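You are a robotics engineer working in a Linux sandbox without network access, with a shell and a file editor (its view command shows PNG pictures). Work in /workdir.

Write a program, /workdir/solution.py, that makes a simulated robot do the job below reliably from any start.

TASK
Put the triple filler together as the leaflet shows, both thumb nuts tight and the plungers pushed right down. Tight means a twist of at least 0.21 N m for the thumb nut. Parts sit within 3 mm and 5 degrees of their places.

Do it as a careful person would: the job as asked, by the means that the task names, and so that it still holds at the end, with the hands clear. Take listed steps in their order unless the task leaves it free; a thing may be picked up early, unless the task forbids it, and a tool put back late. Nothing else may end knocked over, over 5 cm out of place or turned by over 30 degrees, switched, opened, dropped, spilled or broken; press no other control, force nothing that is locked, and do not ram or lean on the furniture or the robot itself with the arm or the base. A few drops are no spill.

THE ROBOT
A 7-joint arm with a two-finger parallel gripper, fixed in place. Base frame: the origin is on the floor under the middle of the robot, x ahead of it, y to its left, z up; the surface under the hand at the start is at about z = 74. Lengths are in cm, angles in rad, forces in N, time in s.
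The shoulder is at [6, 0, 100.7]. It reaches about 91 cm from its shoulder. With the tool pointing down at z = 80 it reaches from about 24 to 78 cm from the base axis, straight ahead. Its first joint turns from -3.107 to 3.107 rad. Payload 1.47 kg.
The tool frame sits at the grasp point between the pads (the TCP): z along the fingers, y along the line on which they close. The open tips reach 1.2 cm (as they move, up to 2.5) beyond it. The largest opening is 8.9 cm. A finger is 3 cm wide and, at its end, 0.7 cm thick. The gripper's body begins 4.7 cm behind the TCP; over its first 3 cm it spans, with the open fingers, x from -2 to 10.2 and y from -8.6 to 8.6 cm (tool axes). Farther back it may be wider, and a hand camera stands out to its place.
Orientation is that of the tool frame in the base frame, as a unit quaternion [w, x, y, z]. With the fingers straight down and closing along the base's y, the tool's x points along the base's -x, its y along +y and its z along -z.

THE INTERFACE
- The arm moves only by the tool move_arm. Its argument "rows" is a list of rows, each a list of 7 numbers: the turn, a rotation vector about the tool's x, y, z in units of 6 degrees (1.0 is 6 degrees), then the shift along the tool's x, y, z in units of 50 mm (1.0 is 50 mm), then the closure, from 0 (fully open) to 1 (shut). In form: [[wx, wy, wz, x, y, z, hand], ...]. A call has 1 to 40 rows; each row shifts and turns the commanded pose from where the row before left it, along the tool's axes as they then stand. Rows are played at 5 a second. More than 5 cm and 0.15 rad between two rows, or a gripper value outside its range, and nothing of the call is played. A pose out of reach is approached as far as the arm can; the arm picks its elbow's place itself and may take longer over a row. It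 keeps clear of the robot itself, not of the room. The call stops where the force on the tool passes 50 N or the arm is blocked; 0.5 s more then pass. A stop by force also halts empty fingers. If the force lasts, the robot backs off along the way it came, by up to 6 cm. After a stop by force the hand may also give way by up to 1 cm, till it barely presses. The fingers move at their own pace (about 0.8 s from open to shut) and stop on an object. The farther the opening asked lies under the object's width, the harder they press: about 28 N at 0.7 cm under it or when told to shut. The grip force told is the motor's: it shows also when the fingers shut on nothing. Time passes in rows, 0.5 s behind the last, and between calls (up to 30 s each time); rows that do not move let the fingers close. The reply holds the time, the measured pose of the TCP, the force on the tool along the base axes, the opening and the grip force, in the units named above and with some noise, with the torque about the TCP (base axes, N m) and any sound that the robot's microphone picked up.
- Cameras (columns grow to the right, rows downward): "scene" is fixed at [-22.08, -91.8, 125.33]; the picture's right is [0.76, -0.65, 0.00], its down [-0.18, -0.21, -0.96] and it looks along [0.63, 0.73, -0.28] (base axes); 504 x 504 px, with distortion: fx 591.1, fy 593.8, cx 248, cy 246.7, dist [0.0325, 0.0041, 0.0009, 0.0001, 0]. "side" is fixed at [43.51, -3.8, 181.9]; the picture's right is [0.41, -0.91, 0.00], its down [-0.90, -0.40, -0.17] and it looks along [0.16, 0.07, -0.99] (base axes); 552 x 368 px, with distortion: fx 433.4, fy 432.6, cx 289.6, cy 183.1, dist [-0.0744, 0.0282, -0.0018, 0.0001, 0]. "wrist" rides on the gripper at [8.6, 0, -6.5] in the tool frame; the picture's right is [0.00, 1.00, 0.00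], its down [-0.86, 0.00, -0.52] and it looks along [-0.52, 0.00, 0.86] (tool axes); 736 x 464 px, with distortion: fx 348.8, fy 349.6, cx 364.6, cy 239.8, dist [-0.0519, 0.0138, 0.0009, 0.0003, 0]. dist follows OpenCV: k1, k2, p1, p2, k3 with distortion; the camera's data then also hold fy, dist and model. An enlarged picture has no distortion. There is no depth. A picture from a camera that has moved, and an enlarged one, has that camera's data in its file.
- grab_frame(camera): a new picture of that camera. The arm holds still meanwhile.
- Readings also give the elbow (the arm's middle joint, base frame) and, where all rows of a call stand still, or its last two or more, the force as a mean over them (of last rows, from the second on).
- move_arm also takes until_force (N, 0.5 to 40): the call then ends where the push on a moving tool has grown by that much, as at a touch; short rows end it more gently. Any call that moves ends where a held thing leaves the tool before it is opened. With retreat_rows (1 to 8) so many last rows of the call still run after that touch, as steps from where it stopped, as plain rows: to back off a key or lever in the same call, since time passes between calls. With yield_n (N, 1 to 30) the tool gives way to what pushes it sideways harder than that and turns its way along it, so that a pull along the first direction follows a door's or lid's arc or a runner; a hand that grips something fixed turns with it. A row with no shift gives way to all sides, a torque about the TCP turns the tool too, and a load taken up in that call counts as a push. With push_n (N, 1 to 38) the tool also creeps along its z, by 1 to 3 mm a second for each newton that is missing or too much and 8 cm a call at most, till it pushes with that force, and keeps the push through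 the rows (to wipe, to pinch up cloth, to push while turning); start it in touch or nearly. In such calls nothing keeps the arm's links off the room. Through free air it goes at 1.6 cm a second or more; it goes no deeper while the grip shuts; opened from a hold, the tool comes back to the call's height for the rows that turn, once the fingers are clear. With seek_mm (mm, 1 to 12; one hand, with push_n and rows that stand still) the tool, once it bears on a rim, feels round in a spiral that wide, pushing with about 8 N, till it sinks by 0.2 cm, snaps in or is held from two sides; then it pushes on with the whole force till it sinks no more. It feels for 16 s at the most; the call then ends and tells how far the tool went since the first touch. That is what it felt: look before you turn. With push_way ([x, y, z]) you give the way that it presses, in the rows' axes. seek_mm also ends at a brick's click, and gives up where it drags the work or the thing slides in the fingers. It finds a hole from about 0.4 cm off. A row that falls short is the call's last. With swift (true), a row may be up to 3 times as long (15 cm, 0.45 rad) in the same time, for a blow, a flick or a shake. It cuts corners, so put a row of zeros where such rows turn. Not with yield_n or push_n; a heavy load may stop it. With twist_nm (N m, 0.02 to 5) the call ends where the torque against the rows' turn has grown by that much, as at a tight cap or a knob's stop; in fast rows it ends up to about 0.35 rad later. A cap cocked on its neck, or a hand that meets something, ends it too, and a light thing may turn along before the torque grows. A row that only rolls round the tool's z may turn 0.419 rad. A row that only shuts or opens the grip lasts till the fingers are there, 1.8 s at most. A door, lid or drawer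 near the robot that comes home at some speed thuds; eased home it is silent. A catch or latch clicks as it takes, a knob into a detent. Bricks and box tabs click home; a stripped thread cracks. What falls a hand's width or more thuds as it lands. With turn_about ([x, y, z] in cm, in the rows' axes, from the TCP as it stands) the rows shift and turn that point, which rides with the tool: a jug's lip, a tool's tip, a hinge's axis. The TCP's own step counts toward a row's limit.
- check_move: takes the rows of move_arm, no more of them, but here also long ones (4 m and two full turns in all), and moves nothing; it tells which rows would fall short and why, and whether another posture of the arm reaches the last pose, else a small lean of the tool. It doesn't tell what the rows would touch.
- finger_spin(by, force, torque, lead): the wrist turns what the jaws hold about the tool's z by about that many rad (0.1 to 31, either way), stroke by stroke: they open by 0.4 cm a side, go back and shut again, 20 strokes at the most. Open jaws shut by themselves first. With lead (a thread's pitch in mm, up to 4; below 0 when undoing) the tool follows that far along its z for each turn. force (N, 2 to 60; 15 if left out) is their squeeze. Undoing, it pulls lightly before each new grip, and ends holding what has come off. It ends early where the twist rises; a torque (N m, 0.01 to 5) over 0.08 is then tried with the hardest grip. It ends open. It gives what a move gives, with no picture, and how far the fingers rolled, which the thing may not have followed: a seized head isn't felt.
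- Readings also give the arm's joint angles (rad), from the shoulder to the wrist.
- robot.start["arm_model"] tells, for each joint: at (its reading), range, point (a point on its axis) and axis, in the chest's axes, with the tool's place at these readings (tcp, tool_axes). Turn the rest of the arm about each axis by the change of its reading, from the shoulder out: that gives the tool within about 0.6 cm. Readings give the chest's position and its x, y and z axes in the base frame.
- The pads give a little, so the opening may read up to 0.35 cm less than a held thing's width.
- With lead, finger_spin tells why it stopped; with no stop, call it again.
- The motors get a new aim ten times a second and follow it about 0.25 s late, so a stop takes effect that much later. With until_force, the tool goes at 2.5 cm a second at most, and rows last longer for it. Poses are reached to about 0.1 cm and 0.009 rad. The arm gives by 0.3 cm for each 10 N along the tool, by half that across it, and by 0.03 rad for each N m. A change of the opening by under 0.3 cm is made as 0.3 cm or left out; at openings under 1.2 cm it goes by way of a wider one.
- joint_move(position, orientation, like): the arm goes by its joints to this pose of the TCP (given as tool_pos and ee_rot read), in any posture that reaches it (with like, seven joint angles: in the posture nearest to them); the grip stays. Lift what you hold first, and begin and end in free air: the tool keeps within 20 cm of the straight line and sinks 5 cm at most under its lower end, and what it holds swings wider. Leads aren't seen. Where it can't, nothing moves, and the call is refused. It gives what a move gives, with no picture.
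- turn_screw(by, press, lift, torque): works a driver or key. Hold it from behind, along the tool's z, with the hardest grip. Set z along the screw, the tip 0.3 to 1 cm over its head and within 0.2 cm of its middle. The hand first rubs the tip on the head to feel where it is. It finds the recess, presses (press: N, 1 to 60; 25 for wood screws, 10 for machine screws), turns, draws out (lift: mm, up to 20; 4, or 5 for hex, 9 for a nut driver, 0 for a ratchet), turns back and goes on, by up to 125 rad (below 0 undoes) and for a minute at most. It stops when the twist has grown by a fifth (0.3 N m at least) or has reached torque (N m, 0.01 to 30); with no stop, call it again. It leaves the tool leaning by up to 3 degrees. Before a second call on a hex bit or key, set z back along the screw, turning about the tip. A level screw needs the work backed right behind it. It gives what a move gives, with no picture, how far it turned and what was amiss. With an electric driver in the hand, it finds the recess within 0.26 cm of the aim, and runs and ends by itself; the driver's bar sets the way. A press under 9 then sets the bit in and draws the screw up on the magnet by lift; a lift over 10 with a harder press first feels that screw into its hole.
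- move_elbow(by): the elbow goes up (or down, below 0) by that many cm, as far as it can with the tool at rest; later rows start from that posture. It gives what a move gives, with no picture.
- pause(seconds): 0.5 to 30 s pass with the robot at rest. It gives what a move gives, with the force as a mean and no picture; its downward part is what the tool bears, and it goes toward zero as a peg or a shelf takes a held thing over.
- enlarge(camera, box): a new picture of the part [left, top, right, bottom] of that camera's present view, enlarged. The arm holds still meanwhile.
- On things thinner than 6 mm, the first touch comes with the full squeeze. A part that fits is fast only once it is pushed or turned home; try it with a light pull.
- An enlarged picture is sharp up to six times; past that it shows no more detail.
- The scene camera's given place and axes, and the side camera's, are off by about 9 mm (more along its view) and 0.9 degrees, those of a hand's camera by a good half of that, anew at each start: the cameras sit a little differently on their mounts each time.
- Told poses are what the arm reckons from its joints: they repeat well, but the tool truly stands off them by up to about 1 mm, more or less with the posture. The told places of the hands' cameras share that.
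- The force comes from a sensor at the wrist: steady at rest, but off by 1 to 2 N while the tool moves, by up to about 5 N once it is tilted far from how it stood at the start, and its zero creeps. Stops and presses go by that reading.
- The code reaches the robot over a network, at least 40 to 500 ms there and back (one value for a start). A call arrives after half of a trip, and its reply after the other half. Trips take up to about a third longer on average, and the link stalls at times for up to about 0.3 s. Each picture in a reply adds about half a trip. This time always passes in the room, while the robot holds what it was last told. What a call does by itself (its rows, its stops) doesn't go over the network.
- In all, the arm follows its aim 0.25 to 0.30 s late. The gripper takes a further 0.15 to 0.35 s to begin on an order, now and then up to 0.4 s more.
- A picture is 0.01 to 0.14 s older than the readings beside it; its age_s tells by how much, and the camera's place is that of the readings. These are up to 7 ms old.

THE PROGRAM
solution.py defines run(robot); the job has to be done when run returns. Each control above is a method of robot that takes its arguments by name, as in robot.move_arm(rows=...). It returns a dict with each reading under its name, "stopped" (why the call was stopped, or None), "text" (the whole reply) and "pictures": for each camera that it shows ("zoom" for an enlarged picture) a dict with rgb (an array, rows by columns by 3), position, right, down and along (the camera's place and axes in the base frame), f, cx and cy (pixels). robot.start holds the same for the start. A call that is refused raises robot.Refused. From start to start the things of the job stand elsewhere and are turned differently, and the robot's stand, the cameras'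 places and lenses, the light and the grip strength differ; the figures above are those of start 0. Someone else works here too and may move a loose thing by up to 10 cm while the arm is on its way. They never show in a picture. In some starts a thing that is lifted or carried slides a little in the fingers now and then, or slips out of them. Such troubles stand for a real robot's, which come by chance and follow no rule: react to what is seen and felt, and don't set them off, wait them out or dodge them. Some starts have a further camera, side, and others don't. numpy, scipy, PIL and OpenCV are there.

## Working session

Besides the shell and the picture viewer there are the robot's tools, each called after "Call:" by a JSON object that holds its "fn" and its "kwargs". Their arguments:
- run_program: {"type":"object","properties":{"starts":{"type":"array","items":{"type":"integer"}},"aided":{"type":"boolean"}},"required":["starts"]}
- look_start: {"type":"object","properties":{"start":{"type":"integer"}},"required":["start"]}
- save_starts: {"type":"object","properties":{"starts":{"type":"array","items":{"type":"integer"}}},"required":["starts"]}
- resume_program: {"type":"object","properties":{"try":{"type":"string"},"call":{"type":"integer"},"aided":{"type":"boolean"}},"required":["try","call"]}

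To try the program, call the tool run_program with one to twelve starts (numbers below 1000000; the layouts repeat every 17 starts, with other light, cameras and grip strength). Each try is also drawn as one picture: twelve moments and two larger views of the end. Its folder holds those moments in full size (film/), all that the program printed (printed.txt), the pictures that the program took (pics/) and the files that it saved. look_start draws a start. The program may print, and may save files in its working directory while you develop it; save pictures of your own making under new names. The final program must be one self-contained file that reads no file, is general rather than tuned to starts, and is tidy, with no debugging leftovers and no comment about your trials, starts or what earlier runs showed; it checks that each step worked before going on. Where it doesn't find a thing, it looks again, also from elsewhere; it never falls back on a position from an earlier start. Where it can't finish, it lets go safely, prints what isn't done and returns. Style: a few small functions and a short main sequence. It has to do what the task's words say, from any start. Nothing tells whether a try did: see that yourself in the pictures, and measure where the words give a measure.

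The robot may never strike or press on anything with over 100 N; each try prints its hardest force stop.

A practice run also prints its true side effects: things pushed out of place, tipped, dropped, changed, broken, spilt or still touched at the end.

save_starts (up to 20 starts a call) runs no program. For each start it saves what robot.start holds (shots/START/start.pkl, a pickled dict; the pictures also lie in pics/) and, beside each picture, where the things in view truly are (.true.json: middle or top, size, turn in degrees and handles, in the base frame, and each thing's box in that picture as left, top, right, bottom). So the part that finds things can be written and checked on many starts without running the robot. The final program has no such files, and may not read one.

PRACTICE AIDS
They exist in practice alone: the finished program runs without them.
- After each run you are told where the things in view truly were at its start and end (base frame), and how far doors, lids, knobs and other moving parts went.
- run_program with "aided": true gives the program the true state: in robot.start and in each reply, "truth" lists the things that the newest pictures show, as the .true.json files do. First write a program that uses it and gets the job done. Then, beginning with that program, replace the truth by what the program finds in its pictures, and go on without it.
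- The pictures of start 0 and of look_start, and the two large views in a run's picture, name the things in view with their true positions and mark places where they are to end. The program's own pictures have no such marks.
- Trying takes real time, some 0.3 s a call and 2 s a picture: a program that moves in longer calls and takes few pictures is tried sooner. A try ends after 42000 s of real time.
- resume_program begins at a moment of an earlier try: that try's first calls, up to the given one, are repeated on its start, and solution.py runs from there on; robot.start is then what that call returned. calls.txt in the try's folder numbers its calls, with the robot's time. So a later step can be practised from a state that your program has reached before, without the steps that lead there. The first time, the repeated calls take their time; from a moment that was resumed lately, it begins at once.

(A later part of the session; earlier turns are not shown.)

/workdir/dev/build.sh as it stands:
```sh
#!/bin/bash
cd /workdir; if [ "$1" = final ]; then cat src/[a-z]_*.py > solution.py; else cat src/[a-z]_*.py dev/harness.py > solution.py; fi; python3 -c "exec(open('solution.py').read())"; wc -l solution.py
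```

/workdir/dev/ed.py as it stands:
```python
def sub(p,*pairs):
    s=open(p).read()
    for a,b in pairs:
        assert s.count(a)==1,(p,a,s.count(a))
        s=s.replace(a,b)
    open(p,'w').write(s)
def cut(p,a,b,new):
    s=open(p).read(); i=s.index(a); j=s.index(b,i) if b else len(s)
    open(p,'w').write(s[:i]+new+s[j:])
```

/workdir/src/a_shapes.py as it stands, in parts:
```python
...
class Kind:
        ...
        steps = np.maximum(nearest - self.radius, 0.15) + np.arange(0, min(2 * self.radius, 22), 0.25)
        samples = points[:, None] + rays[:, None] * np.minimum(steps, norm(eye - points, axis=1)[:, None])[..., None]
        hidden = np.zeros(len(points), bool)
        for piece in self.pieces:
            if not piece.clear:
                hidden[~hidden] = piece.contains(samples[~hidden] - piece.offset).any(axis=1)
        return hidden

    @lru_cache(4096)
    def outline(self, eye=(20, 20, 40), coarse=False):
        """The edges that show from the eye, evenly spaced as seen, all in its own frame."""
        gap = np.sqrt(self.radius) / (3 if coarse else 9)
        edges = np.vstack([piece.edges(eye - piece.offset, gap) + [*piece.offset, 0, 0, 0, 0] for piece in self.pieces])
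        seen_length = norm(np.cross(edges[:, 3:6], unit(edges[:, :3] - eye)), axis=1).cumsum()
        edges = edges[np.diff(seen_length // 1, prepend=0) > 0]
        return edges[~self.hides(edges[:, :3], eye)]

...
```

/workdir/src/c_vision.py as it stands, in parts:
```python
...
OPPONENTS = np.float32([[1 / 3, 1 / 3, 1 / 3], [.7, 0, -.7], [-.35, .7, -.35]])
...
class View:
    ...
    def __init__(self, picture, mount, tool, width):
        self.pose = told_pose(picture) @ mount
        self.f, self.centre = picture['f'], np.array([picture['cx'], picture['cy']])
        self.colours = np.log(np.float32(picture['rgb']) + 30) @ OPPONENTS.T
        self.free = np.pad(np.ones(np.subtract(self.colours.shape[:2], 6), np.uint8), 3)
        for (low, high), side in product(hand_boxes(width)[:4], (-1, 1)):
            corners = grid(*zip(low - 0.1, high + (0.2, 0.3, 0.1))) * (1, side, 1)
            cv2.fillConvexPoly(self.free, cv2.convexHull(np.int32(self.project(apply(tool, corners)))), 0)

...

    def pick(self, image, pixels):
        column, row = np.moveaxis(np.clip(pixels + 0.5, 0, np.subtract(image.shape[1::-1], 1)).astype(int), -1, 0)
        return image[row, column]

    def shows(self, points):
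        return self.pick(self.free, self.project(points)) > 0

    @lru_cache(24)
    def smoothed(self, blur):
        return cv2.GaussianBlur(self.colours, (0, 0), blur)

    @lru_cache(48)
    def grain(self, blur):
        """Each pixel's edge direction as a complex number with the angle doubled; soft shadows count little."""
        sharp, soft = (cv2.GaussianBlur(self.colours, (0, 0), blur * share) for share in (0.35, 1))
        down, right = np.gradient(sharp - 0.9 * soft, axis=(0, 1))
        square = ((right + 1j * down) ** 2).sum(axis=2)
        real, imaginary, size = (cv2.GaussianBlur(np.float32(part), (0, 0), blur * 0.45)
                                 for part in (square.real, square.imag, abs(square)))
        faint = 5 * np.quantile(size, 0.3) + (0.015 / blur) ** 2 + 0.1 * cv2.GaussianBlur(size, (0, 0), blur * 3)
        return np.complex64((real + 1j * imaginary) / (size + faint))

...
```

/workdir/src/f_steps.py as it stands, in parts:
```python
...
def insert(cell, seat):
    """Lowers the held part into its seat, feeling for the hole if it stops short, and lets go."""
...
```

Call:
{"fn": "resume_program", "kwargs": {"try": "014_start11", "call": 85, "aided": true}}

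```text
start 11: the program ran to its end; ended at 1361 s after 619 calls; force stops 0; side effects: none; picture: runs/019_start11/film.png
truly, at the start (base frame, cm): filler stand middle [63.5, 0.0, 81.1], turned -90.0 degrees; filler nozzle middle [81.7, 32.3, 76.0], turned -59.0 degrees; filler barrel middle [41.5, -25.6, 77.0], turned 82.0 degrees; filler plunger middle [54.1, 30.2, 78.2], turned -96.0 degrees; filler nozzle middle [42.3, 11.8, 76.0], turned 125.0 degrees; filler barrel middle [58.7, -25.6, 77.0], turned -174.0 degrees; filler plunger middle [57.1, 23.7, 78.2], turned 66.0 degrees; filler nozzle middle [65.5, 15.8, 76.0], turned -2.0 degrees; filler barrel middle [55.3, -17.3, 77.0], turned 108.0 degrees; filler plunger middle [70.0, 21.0, 78.8], turned -90.0 degrees; clamp plate middle [74.3, -27.6, 75.9], turned -97.0 degrees; thumb nut middle [78.4, 1.1, 74.7], turned 6.0 degrees; thumb nut middle [76.0, -4.4, 74.7], turned -159.0 degrees
truly, at the end (base frame, cm): filler stand middle [63.5, 0.0, 81.1], turned -90.0 degrees; filler nozzle middle [63.5, 4.9, 79.0], turned -156.0 degrees; filler barrel middle [63.5, 4.9, 82.9], turned -173.0 degrees; filler plunger middle [54.1, 30.2, 78.2], turned -96.0 degrees; filler nozzle middle [63.5, 0.0, 79.0], turned 45.0 degrees; filler barrel middle [63.5, 0.0, 82.9], turned 124.0 degrees; filler plunger middle [57.1, 23.7, 78.2], turned 66.0 degrees; filler nozzle middle [63.4, -5.0, 79.0], turned 24.0 degrees; filler barrel middle [63.4, -4.9, 82.9], turned 95.0 degrees; filler plunger middle [70.0, 21.0, 78.8], turned -90.0 degrees; clamp plate middle [63.4, -0.1, 86.2], turned -90.0 degrees; thumb nut middle [63.3, 1.7, 76.0], turned -128.0 degrees; thumb nut middle [63.5,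 -9.8, 88.0], turned 142.0 degrees; filler rack middle [66.5, 27.0, 75.7], turned -90.0 degrees
Setback: no nozzle was found that the hand can take
Setback: no nozzle was found that the hand can take
Setback: no nozzle was found that the hand can take
Setback: no nozzle was found that the hand can take
Setback: no nozzle was found that the hand can take
Setback: no nozzle was found that the hand can take
Setback: stopped in row 15: the held thing left the tool
Setback: no thumb nut was found that the hand can take
Setback: the thumb nut is not where it was
Setback: no thumb nut was found that the hand can take
Setback: no thumb nut was found that the hand can take
Setback: no thumb nut was found that the hand can take
Setback: no thumb nut was found that the hand can take
Setback: no thumb nut was found that the hand can take
Setback: no thumb nut was found that the hand can take
Setback: no thumb nut was found that the hand can take
Setback: no thumb nut was found that the hand can take
Setback: no thumb nut was found that the hand can take
Setback: no thumb nut was found that the hand can take
Setback: no thumb nut was found that the hand can take
Setback: no thumb nut was found that the hand can take
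Not done: screwing the thumb nuts tight, pushing the plungers in
cpu 401 s, 309 pics, 612 MB
```

```bash
cd /workdir && grep -n '^#' runs/019_start11/log.txt | grep -v 'check_seat\|find_stand' | sed -e 's/take_stock.*\(zzle\| nut\)/stock \1/' | cut -c1-230 | head -90
```

```text
43:# stock zzle 89,23,4.6 l116 q0.67 LACKS 
68:# stock zzle 89,23,4.6 l116 q1.00; rest 74,-28,0.0 l0 q0.95 LACKS 
93:# stock zzle 89,23,4.6 l116 q1.00; rest 74,-28,0.0 l0 q0.95; rrel 55,-17,0.2 l0 q1.33; rrel 59,-25,0.2 l0 q1.28; rrel 41,-25,0.2 l0 q1.14; nger 54,30,0.0 l0 q0.99; rack 66,27,0.0 l0 q0.96; nger 57,24,0.1 l0 q0.88; nger 70,21,0.
118:# stock zzle 88,23,4.4 l104 q0.63 LACKS 
143:# stock zzle 88,23,4.4 l104 q0.63; rrel 41,-25,0.2 l0 q1.14; rrel 55,-17,0.2 l0 q1.05; rack 66,27,0.0 l0 q1.02; rrel 58,-25,0.2 l0 q0.97; nger 54,30,0.4 l0 q0.95; nger 57,24,0.1 l0 q0.92 LACKS 
168:# stock zzle 88,23,4.8 l104 q0.78; rest 74,-28,0.0 l0 q1.00 LACKS 
193:# stock zzle 91,30,4.1 l180 q0.89 LACKS 
194:# >>> draw_nearer  nozzle[91.42, 29.71, 76.05] l180.0 h0.2
195:# >>> pick   plate[74.16, -27.53, 75.9] l0.0 h82.7 hold(c3.0 l40) [74.8, -22.7, 77.5, -39.7, 5.1, -79.0]
202:# look_again   plate[74.16, -27.53, 75.9] l0.0 h82.7 ->  plate[74.23, -27.68, 75.9] l0.0 h82.6 fits 1.23 1.26 1.23 1.26
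214:# >>> set_down  
245:# stock zzle 83,28,4.3 l179 q0.89 LACKS 
246:# >>> pick  nozzle[83.43, 28.43, 76.26] l179.8 h26.4 hold(c1.4 l140) [83.0, 28.5, 77.4, -5.4, -39.8, -28.1]
252:# look_again  nozzle[83.43, 28.43, 76.26] l179.8 h26.4 -> nozzle[83.74, 28.48, 76.26] l179.8 h19.4 fits 1.19 1.17 1.19 1.17
258:# >>> set_down  
264:# >>> pick  nozzle[49.99, 41.97, 75.99] l116.7 h-166.1 hold(c0.5 l90) [48.6, 41.6, 77.2, 6.4, -25.9, -30.4]
270:# look_again  nozzle[49.99, 41.97, 75.99] l116.7 h-166.1 -> nozzle[50.14, 41.98, 75.99] l116.7 h-166.6 fits 0.93 0.93 0.92 0.92
276:# >>> set_down  
281:# >>> pick  nozzle[49.99, 42.06, 75.34] l62.3 h-76.5 hold(c1.4 l50) [50.4, 40.3, 77.1, 12.0, 2.9, 61.3]
287:# look_again  nozzle[49.99, 42.06, 75.34] l62.3 h-76.5 -> nozzle[49.98, 42.07, 75.34] l62.3 h-76.2 fits 0.87 0.94 0.87 0.94
293:# >>> insert  seat(nozzle 5)
301:# as_held nozzle[63.41, 5.06, 82.85] l0.2 h147.9 [63.8, 4.4, 85.3, 43.1, 24.4, -63.9]  -> 1.04 nozzle[63.41, 5.06, 82.85] l0.2 h147.9 fits 1.17 0.81 0.91 0.79 0.50
309:# >>> pick  barrel[55.18, -17.24, 77.23] l0.1 h5.0 hold(c0.0 l0) [55.2, -17.2, 79.3, -0.0, 0.1, -5.0]
315:# look_again  barrel[55.18, -17.24, 77.23] l0.1 h5.0 -> barrel[55.39, -17.41, 77.23] l0.1 h1.2 fits 1.32 1.36 1.32 1.36
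321:# >>> insert  seat(barrel -5)
328:# as_held barrel[63.37, -5.03, 85.31] l0.3 h-99.3 [63.4, -5.0, 87.4, 0.1, 0.1, -40.0]  -> 1.21 barrel[63.37, -5.03, 85.31] l0.3 h-99.3 fits 1.01 0.94 0.96 1.15 0.80
336:# >>> pick  barrel[58.54, -25.44, 77.22] l0.3 h-166.5 hold(c0.0 l0) [58.5, -25.4, 79.2, 0.1, -0.3, 3.2]
342:# look_again  barrel[58.54, -25.44, 77.22] l0.3 h-166.5 -> barrel[58.79, -25.61, 77.22] l0.3 h-141.9 fits 1.28 1.35 1.29 1.37
348:# >>> insert  seat(barrel 0)
356:# as_held barrel[63.37, 0.0, 85.33] l0.0 h93.6 [63.3, 0.1, 87.4, -0.2, 0.1, -60.3]  -> 1.26 barrel[63.26, 0.22, 85.16] l0.2 h-29.3 fits 0.85 0.97 0.75 0.96 1.10
364:# >>> pick  barrel[41.46, -25.47, 77.23] l0.5 h-18.0 hold(c0.0 l0) [41.5, -25.5, 79.3, 0.2, 0.5, -0.3]
370:# look_again  barrel[41.46, -25.47, 77.23] l0.5 h-18.0 -> barrel[41.58, -25.64, 77.23] l0.5 h-27.1 fits 1.37 1.35 1.34 1.37
376:# >>> insert  seat(barrel 5)
385:# as_held barrel[63.39, 5.0, 85.31] l0.2 h-88.0 [63.3, 4.8, 87.3, 0.1, -0.1, 54.9]  -> 1.33 barrel[63.26, 4.83, 85.09] l0.7 h-108.3 fits 1.10 0.92 1.31 0.79 0.95
393:# >>> pick   plate[74.09, -27.38, 75.9] l0.0 h83.3 hold(c1.5 l20) [74.2, -26.8, 78.0, -19.9, 2.3, -75.3]
399:# look_again   plate[74.09, -27.38, 75.9] l0.0 h83.3 ->  plate[74.18, -27.49, 75.9] l0.0 h83.2 fits 1.18 1.21 1.18 1.21
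405:# >>> insert  seat( plate 0)
413:# as_held  plate[71.43, -0.08, 89.58] l0.2 h90.2 [71.4, 0.4, 91.6, -20.0, -0.1, -90.4]  -> 1.17  plate[71.43, -0.08, 89.58] l0.2 h90.2 fits 1.21 1.21 1.21 1.22 1.22
421:# >>> pick  mb nut[75.72, -4.41, 74.97] l0.2 h-127.2 hold(c0.0 l0) [75.7, -4.4, 77.0, 0.1, -0.1, 37.7]
427:# look_again  mb nut[75.72, -4.41, 74.97] l0.2 h-127.2 -> mb nut[76.07, -4.38, 74.97] l0.2 h-128.0 fits 1.39 1.40 1.39 1.40
433:# >>> insert  seat(mb nut -9.85)
440:# as_held mb nut[63.37, -9.97, 90.06] l0.2 h-57.6 [63.2, -9.9, 92.1, 0.2, 0.6, -5.3]  -> 1.27 mb nut[63.37, -9.97, 90.06] l0.2 h-57.6 fits 1.31 0.68 0.69 0.85 0.72
450:# >>> pick  mb nut[78.2, 1.09, 74.88] l0.6 h162.2 hold(c0.0 l10) [78.0, 1.0, 76.9, 5.0, -9.1, 30.4]
456:# look_again  mb nut[78.2, 1.09, 74.88] l0.6 h162.2 -> mb nut[78.43, 1.1, 74.88] l0.6 h162.2 fits 1.29 1.30 1.29 1.29
462:# >>> insert  seat(mb nut 9.85)
464:# !!! insert stopped in row 15: the held thing left the tool 
490:# stock  nut
515:# stock  nut 71,22,6.7 l170 q0.77 LACKS plunger
516:# >>> pick  mb nut[70.91, 21.79, 80.0] l170.4 h-167.0 hold(c1.5 l130) [69.8, 21.5, 81.2, 9.1, -39.4, -5.6]
522:# !!! look_again the thumb nut is not where it was fits 0.09 0.17 0.43 0.58
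523:# !!! pick the thumb nut is not where it was 
549:# stock  nut
574:# stock  nut
599:# stock  nut
624:# stock  nut
649:# stock  nut
674:# stock  nut
699:# stock  nut
724:# stock  nut
749:# stock  nut
774:# stock  nut
799:# stock  nut
824:# stock  nut
```

View /workdir/runs/019_start11/film.png

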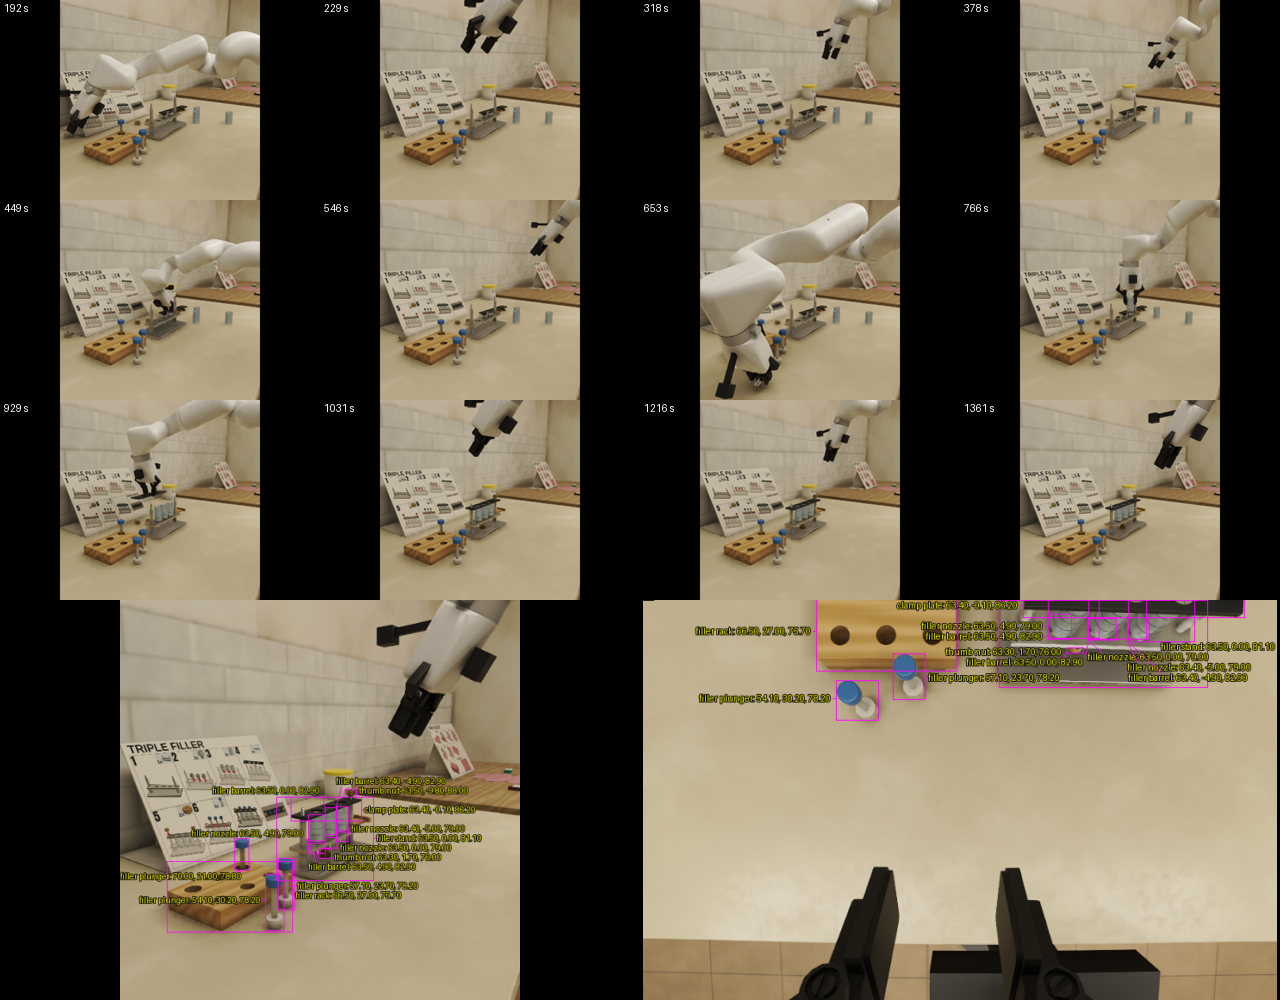

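```bash
cd /workdir && sed -n 456,468p runs/019_start11/log.txt | cut -c1-260; grep 'take_stock' runs/019_start11/log.txt | head -7 | grep -o 'flet[^;]*;'; for r in runs/01[1-4]*; do echo $r; grep -B3 'left the tool' $r/log.txt | grep -o '>>>.*\|p\[[^]]*\].*left the tool' | sed -e 's/ F\[.*g[0-9.]* / /' | cut -c1-150; done
```

```text
# look_again  mb nut[78.2, 1.09, 74.88] l0.6 h162.2 -> mb nut[78.43, 1.1, 74.88] l0.6 h162.2 fits 1.29 1.30 1.29 1.29
355 move_arm {'rows': 1} t1012.5 p[78.2, 1.03, 80.43] F[1.0, -0.6, -0.2] T[0.05, 0.17, 0.03] w4.23 g0.0 
356 move_arm {'rows': 9, 'until_force': 6.0} t1014.9 p[78.2, 0.95, 76.95] F[1.0, 0.0, -0.4] T[-0.03, 0.17, 0.01] w4.23 g0.1 
357 move_arm {'rows': 1} t1016.8 p[78.21, 0.97, 76.97] F[0.9, 0.1, -0.2] T[-0.04, 0.15, 0.01] w2.61 g26.1 mean force: [0.95, -0.01, -0.19]
358 pause {'seconds': 0.5} t1017.9 p[78.21, 0.97, 76.97] F[0.9, 0.1, -0.2] T[-0.05, 0.15, 0.01] w2.61 g26.0 mean force: [0.95, 0.03, -0.2]
359 enlarge {'camera': 'wrist', 'box': [259.69, 266.85, 444.37, 434.97]} pic139
# >>> insert  seat(mb nut 9.85)
360 move_arm {'rows': 34, 'until_force': 6.0} t1025.0 p[71.86, 4.61, 84.04] F[1.3, -0.1, -0.6] T[-0.02, 0.2, 0.01] w0.0 g20.9 stopped in row 15: the held thing left the tool; the commanded pose is now the measured one
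# !!! insert stopped in row 15: the held thing left the tool 
361 move_arm {'rows': 12} t1028.0 p[71.89, 4.64, 100.92] F[1.3, 0.3, -1.2] T[-0.07, 0.18, 0.0] w0.0 g20.9 
362 joint_move {} t1030.2 p[49.23, 26.08, 109.64] F[1.5, 0.9, -0.2] T[-0.13, 0.17, -0.08] w0.0 g21.1 
363 pause {'seconds': 0.5} t1031.2 p[49.24, 26.06, 109.64] F[1.2, 0.6, -0.5] T[-0.09, 0.11, -0.05] w0.0 g21.1 mean force: [1.28, 0.68, -0.58]
364 enlarge {'camera': 'wrist', 'box': [0.0, 0.0, 382.72, 241.28]} pic140
flet 92,5,0.1 l29 q0.73;
flet 92,5,0.1 l29 q0.73;
flet 92,5,0.1 l29 q0.73;
flet 92,5,0.1 l29 q0.73;
flet 92,5,0.1 l29 q0.73;
flet 92,5,0.1 l29 q0.73;
flet 92,5,0.1 l29 q0.73;
runs/011_start0
runs/012_start0
runs/012_start1
runs/013_start2
runs/013_start3
runs/013_start4
runs/013_start5
runs/013_start6
runs/013_start7
>>> insert  seat(nozzle -5)
p[47.27, -0.68, 85.22] left the tool
>>> insert  seat(nozzle 5)
p[70.43, 6.85, 80.9] left the tool
>>> insert  seat( plate 0)
p[63.74, -24.2, 78.33] left the tool
runs/014_start10
>>> insert  seat(mb nut -9.85)
p[69.68, -5.03, 78.01] left the tool
runs/014_start11
runs/014_start12
>>> insert  seat(mb nut -9.85)
p[72.22, -7.41, 85.28] left the tool
runs/014_start2
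runs/014_start8
runs/014_start9grep: runs/013_start3/log.txt: No such file or directory
```

Call:
{"fn": "run_program", "kwargs": {"starts": [13,14,15,16,17,18,20,22,25,28,32,3], "aided": true}}

```text
start 13: the program did not end by itself; ended at 42 s after 38 calls; force stops 0; side effects: none; picture: runs/020_start13/film.png
truly, at the start (base frame, cm): filler stand middle [57.6, -2.0, 81.1], turned 166.0 degrees; filler nozzle middle [55.6, 13.6, 76.0], turned 164.0 degrees; filler barrel middle [51.4, -30.8, 77.0], turned 49.0 degrees; filler plunger middle [44.7, 11.5, 78.2], turned -61.0 degrees; filler nozzle middle [57.2, 31.0, 76.0], turned -122.0 degrees; filler barrel middle [54.2, -21.9, 77.0], turned -103.0 degrees; filler plunger middle [72.2, 18.8, 78.8], turned -85.0 degrees; filler nozzle middle [85.8, 17.3, 76.0], turned 110.0 degrees; filler barrel middle [57.3, -42.9, 77.0], turned -38.0 degrees; filler plunger middle [72.7, 12.9, 78.8], turned -85.0 degrees; clamp plate middle [71.5, -34.2, 75.9], turned -67.0 degrees; thumb nut middle [77.6, 2.4, 74.7], turned 20.0 degrees; thumb nut middle [69.8, -19.9, 74.7], turned -98.0 degrees; plate rest middle [71.5, -34.2, 74.8], turned -67.0 degrees
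truly, at the end (base frame, cm): filler stand middle [57.6, -2.0, 81.1], turned 166.0 degrees; filler nozzle middle [55.6, 13.6, 76.0], turned 164.0 degrees; filler barrel middle [51.4, -30.8, 77.0], turned 49.0 degrees; filler plunger middle [44.7, 11.5, 78.2], turned -61.0 degrees; filler nozzle middle [57.2, 31.0, 76.0], turned -122.0 degrees; filler barrel middle [54.2, -21.9, 77.0], turned -103.0 degrees; filler plunger middle [72.2, 18.8, 78.8], turned -85.0 degrees; filler nozzle middle [85.8, 17.3, 76.0], turned 110.0 degrees; filler barrel middle [57.3, -42.9, 77.0], turned -38.0 degrees; filler plunger middle [72.7, 12.9, 78.8], turned -85.0 degrees; clamp plate middle [71.5, -34.2, 75.9], turned -67.0 degrees; thumb nut middle [77.6, 2.4, 74.7], turned 20.0 degrees; thumb nut middle [69.8, -19.9, 74.7], turned -98.0 degrees; filler rack middle [68.7, 18.5, 75.7], turned -85.0 degrees

start 14: the simulator could not run this start; take another

start 15: the simulator could not run this start; take another

start 16: the simulator could not run this start; take another

start 17: the simulator could not run this start; take another

start 18: the simulator could not run this start; take another

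start 20: the simulator could not run this start; take another

start 22: the simulator could not run this start; take another

start 25: the simulator could not run this start; take another

start 28: the simulator could not run this start; take another

start 32: the simulator could not run this start; take another

start 3: the simulator could not run this start; take another
```

```bash
cd /workdir; ls runs/020*; cat runs/020_start13/printed.txt; tail -3 runs/020_start13/calls.txt; free -m; cat /sys/fs/cgroup/memory.max /sys/fs/cgroup/memory.peak /sys/fs/cgroup/memory.events 2>/dev/null; ps aux --sort=-rss | head -8; df -h /workdir /tmp; du -sh runs
```

```text
runs/020_start13:
calls.txt
film
film.png
pics
printed.txt
solution.py

runs/020_start14:
pics
printed.txt
solution.py

runs/020_start15:
pics
printed.txt
solution.py

runs/020_start16:
pics
printed.txt
solution.py

runs/020_start17:
pics
printed.txt
solution.py

runs/020_start18:
pics
printed.txt
solution.py

runs/020_start20:
pics
printed.txt
solution.py

runs/020_start22:
pics
printed.txt
solution.py

runs/020_start25:
pics
printed.txt
solution.py

runs/020_start28:
pics
printed.txt
solution.py

runs/020_start3:
pics
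printed.txt
solution.py

runs/020_start32:
pics
printed.txt
solution.py
36 41.4 s enlarge
37 41.5 s enlarge
38 41.5 s enlarge
               total        used        free      shared  buff/cache   available
Mem:            3987         307        3763          13          80        3680
Swap:              0           0           0
USER       PID %CPU %MEM    VSZ   RSS TTY      STAT START   TIME COMMAND
root         1  0.4  0.3  68956 14652 ?        S<Ll Jan02   1:56 /process_api --firecracker-init --addr 0.0.0.0:2024 --max-ws-buffer-size 32768 --block-local-connections --log-vsock-port 5002 --control-vsock-port 5001 --listen-vsock-port 2024 --tcp-readiness-only --auth-required
agent     8591  0.0  0.1   7112  4208 ?        R    06:06   0:00 ps aux --sort=-rss
agent      447  0.0  0.0   6100  3292 ?        Ss   Jan02   0:03 bash /dev/fd/3
agent     8582  0.0  0.0   6100  3284 ?        S    06:06   0:00 bash /dev/fd/3
agent     8592  0.0  0.0   7696  3196 ?        S    06:06   0:00 head -8
agent     8583  0.0  0.0   5840  2988 ?        S    06:06   0:00 bash /dev/fd/3
Filesystem      Size  Used Avail Use% Mounted on
/dev/vda        252G  5.2G   76G   7% /
/dev/vda        252G  5.2G   76G   7% /
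3.8G	runs
```

```bash
cd /workdir && export OMP_NUM_THREADS=1 OPENBLAS_NUM_THREADS=1 && python3 - <<'E'
import sys; sys.path.insert(0,'dev')
from ed import *
sub('src/c_vision.py',
("""        self.colours = np.log(np.float32(picture['rgb']) + 30) @ OPPONENTS.T
        self.free = np.pad(np.ones(np.subtract(self.colours.shape[:2], 6), np.uint8), 3)
""","""        self.rgb = np.uint8(picture['rgb'])
        self.free = np.pad(np.ones(np.subtract(self.rgb.shape[:2], 6), np.uint8), 3)
"""),
("""    @lru_cache(24)
    def smoothed(self, blur):
        return cv2.GaussianBlur(self.colours, (0, 0), blur)

    @lru_cache(48)
""","""    def colours(self):
        return cv2.transform(cv2.LUT(self.rgb, np.log(np.arange(256, dtype=np.float32) + 30)), OPPONENTS)

    @lru_cache(10)
    def smoothed(self, blur):
        return cv2.GaussianBlur(self.colours(), (0, 0), blur)

    @lru_cache(20)
"""),
("""        sharp, soft = (cv2.GaussianBlur(self.colours, (0, 0), blur * share) for share in (0.35, 1))
        down, right = np.gradient(sharp - 0.9 * soft, axis=(0, 1))
        square = ((right + 1j * down) ** 2).sum(axis=2)
""","""        square = 0
        for colour in cv2.split(self.colours()):
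            sharp, soft = (cv2.GaussianBlur(colour, (0, 0), blur * share) for share in (0.35, 1))
            down, right = np.gradient(sharp - 0.9 * soft)
            square += (right + 1j * down) ** 2
"""))
sub('src/a_shapes.py',("lru_cache(4096)","lru_cache(2048)"))
E
cd dev; sed -i 's/014_start8/018_start11/' t27.py; python3 t27.py
```

```text
import peak 87 now 87 shared 44 cpu 0.3 CacheInfo(hits=0, misses=0, maxsize=20, currsize=0) CacheInfo(hits=0, misses=0, maxsize=10, currsize=0) CacheInfo(hits=0, misses=0, maxsize=2048, currsize=0)
(461, 736, 3)
scan peak 148 now 148 shared 49 cpu 4.8 CacheInfo(hits=3348, misses=9, maxsize=20, currsize=9) CacheInfo(hits=0, misses=0, maxsize=10, currsize=0) CacheInfo(hits=3117, misses=237, maxsize=2048, currsize=237)
cal peak 204 now 204 shared 49 cpu 5.3 CacheInfo(hits=3351, misses=12, maxsize=20, currsize=12) CacheInfo(hits=36, misses=12, maxsize=10, currsize=10) CacheInfo(hits=3163, misses=252, maxsize=2048, currsize=252)
views peak 204 now 204 shared 49 cpu 5.5 CacheInfo(hits=3351, misses=12, maxsize=20, currsize=12) CacheInfo(hits=36, misses=12, maxsize=10, currsize=10) CacheInfo(hits=3163, misses=252, maxsize=2048, currsize=252)
stand peak 204 now 204 shared 49 cpu 5.8 CacheInfo(hits=3351, misses=12, maxsize=20, currsize=12) CacheInfo(hits=60, misses=28, maxsize=10, currsize=10) CacheInfo(hits=3200, misses=256, maxsize=2048, currsize=256)
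seats peak 229 now 229 shared 49 cpu 6.1 CacheInfo(hits=3359, misses=18, maxsize=20, currsize=18) CacheInfo(hits=116, misses=28, maxsize=10, currsize=10) CacheInfo(hits=3257, misses=272, maxsize=2048, currsize=272)
stock peak 248 now 249 shared 50 cpu 38.3 CacheInfo(hits=32116, misses=103, maxsize=20, currsize=20) CacheInfo(hits=1472, misses=332, maxsize=10, currsize=10) CacheInfo(hits=31662, misses=2411, maxsize=2048, currsize=2048)
stock2 peak 269 now 262 shared 50 cpu 49.9 CacheInfo(hits=42457, misses=131, maxsize=20, currsize=20) CacheInfo(hits=2345, misses=486, maxsize=10, currsize=10) CacheInfo(hits=42265, misses=3304, maxsize=2048, currsize=2048)
```

```bash
cd /workdir && dev/build.sh
```

```text
1574 solution.py
```

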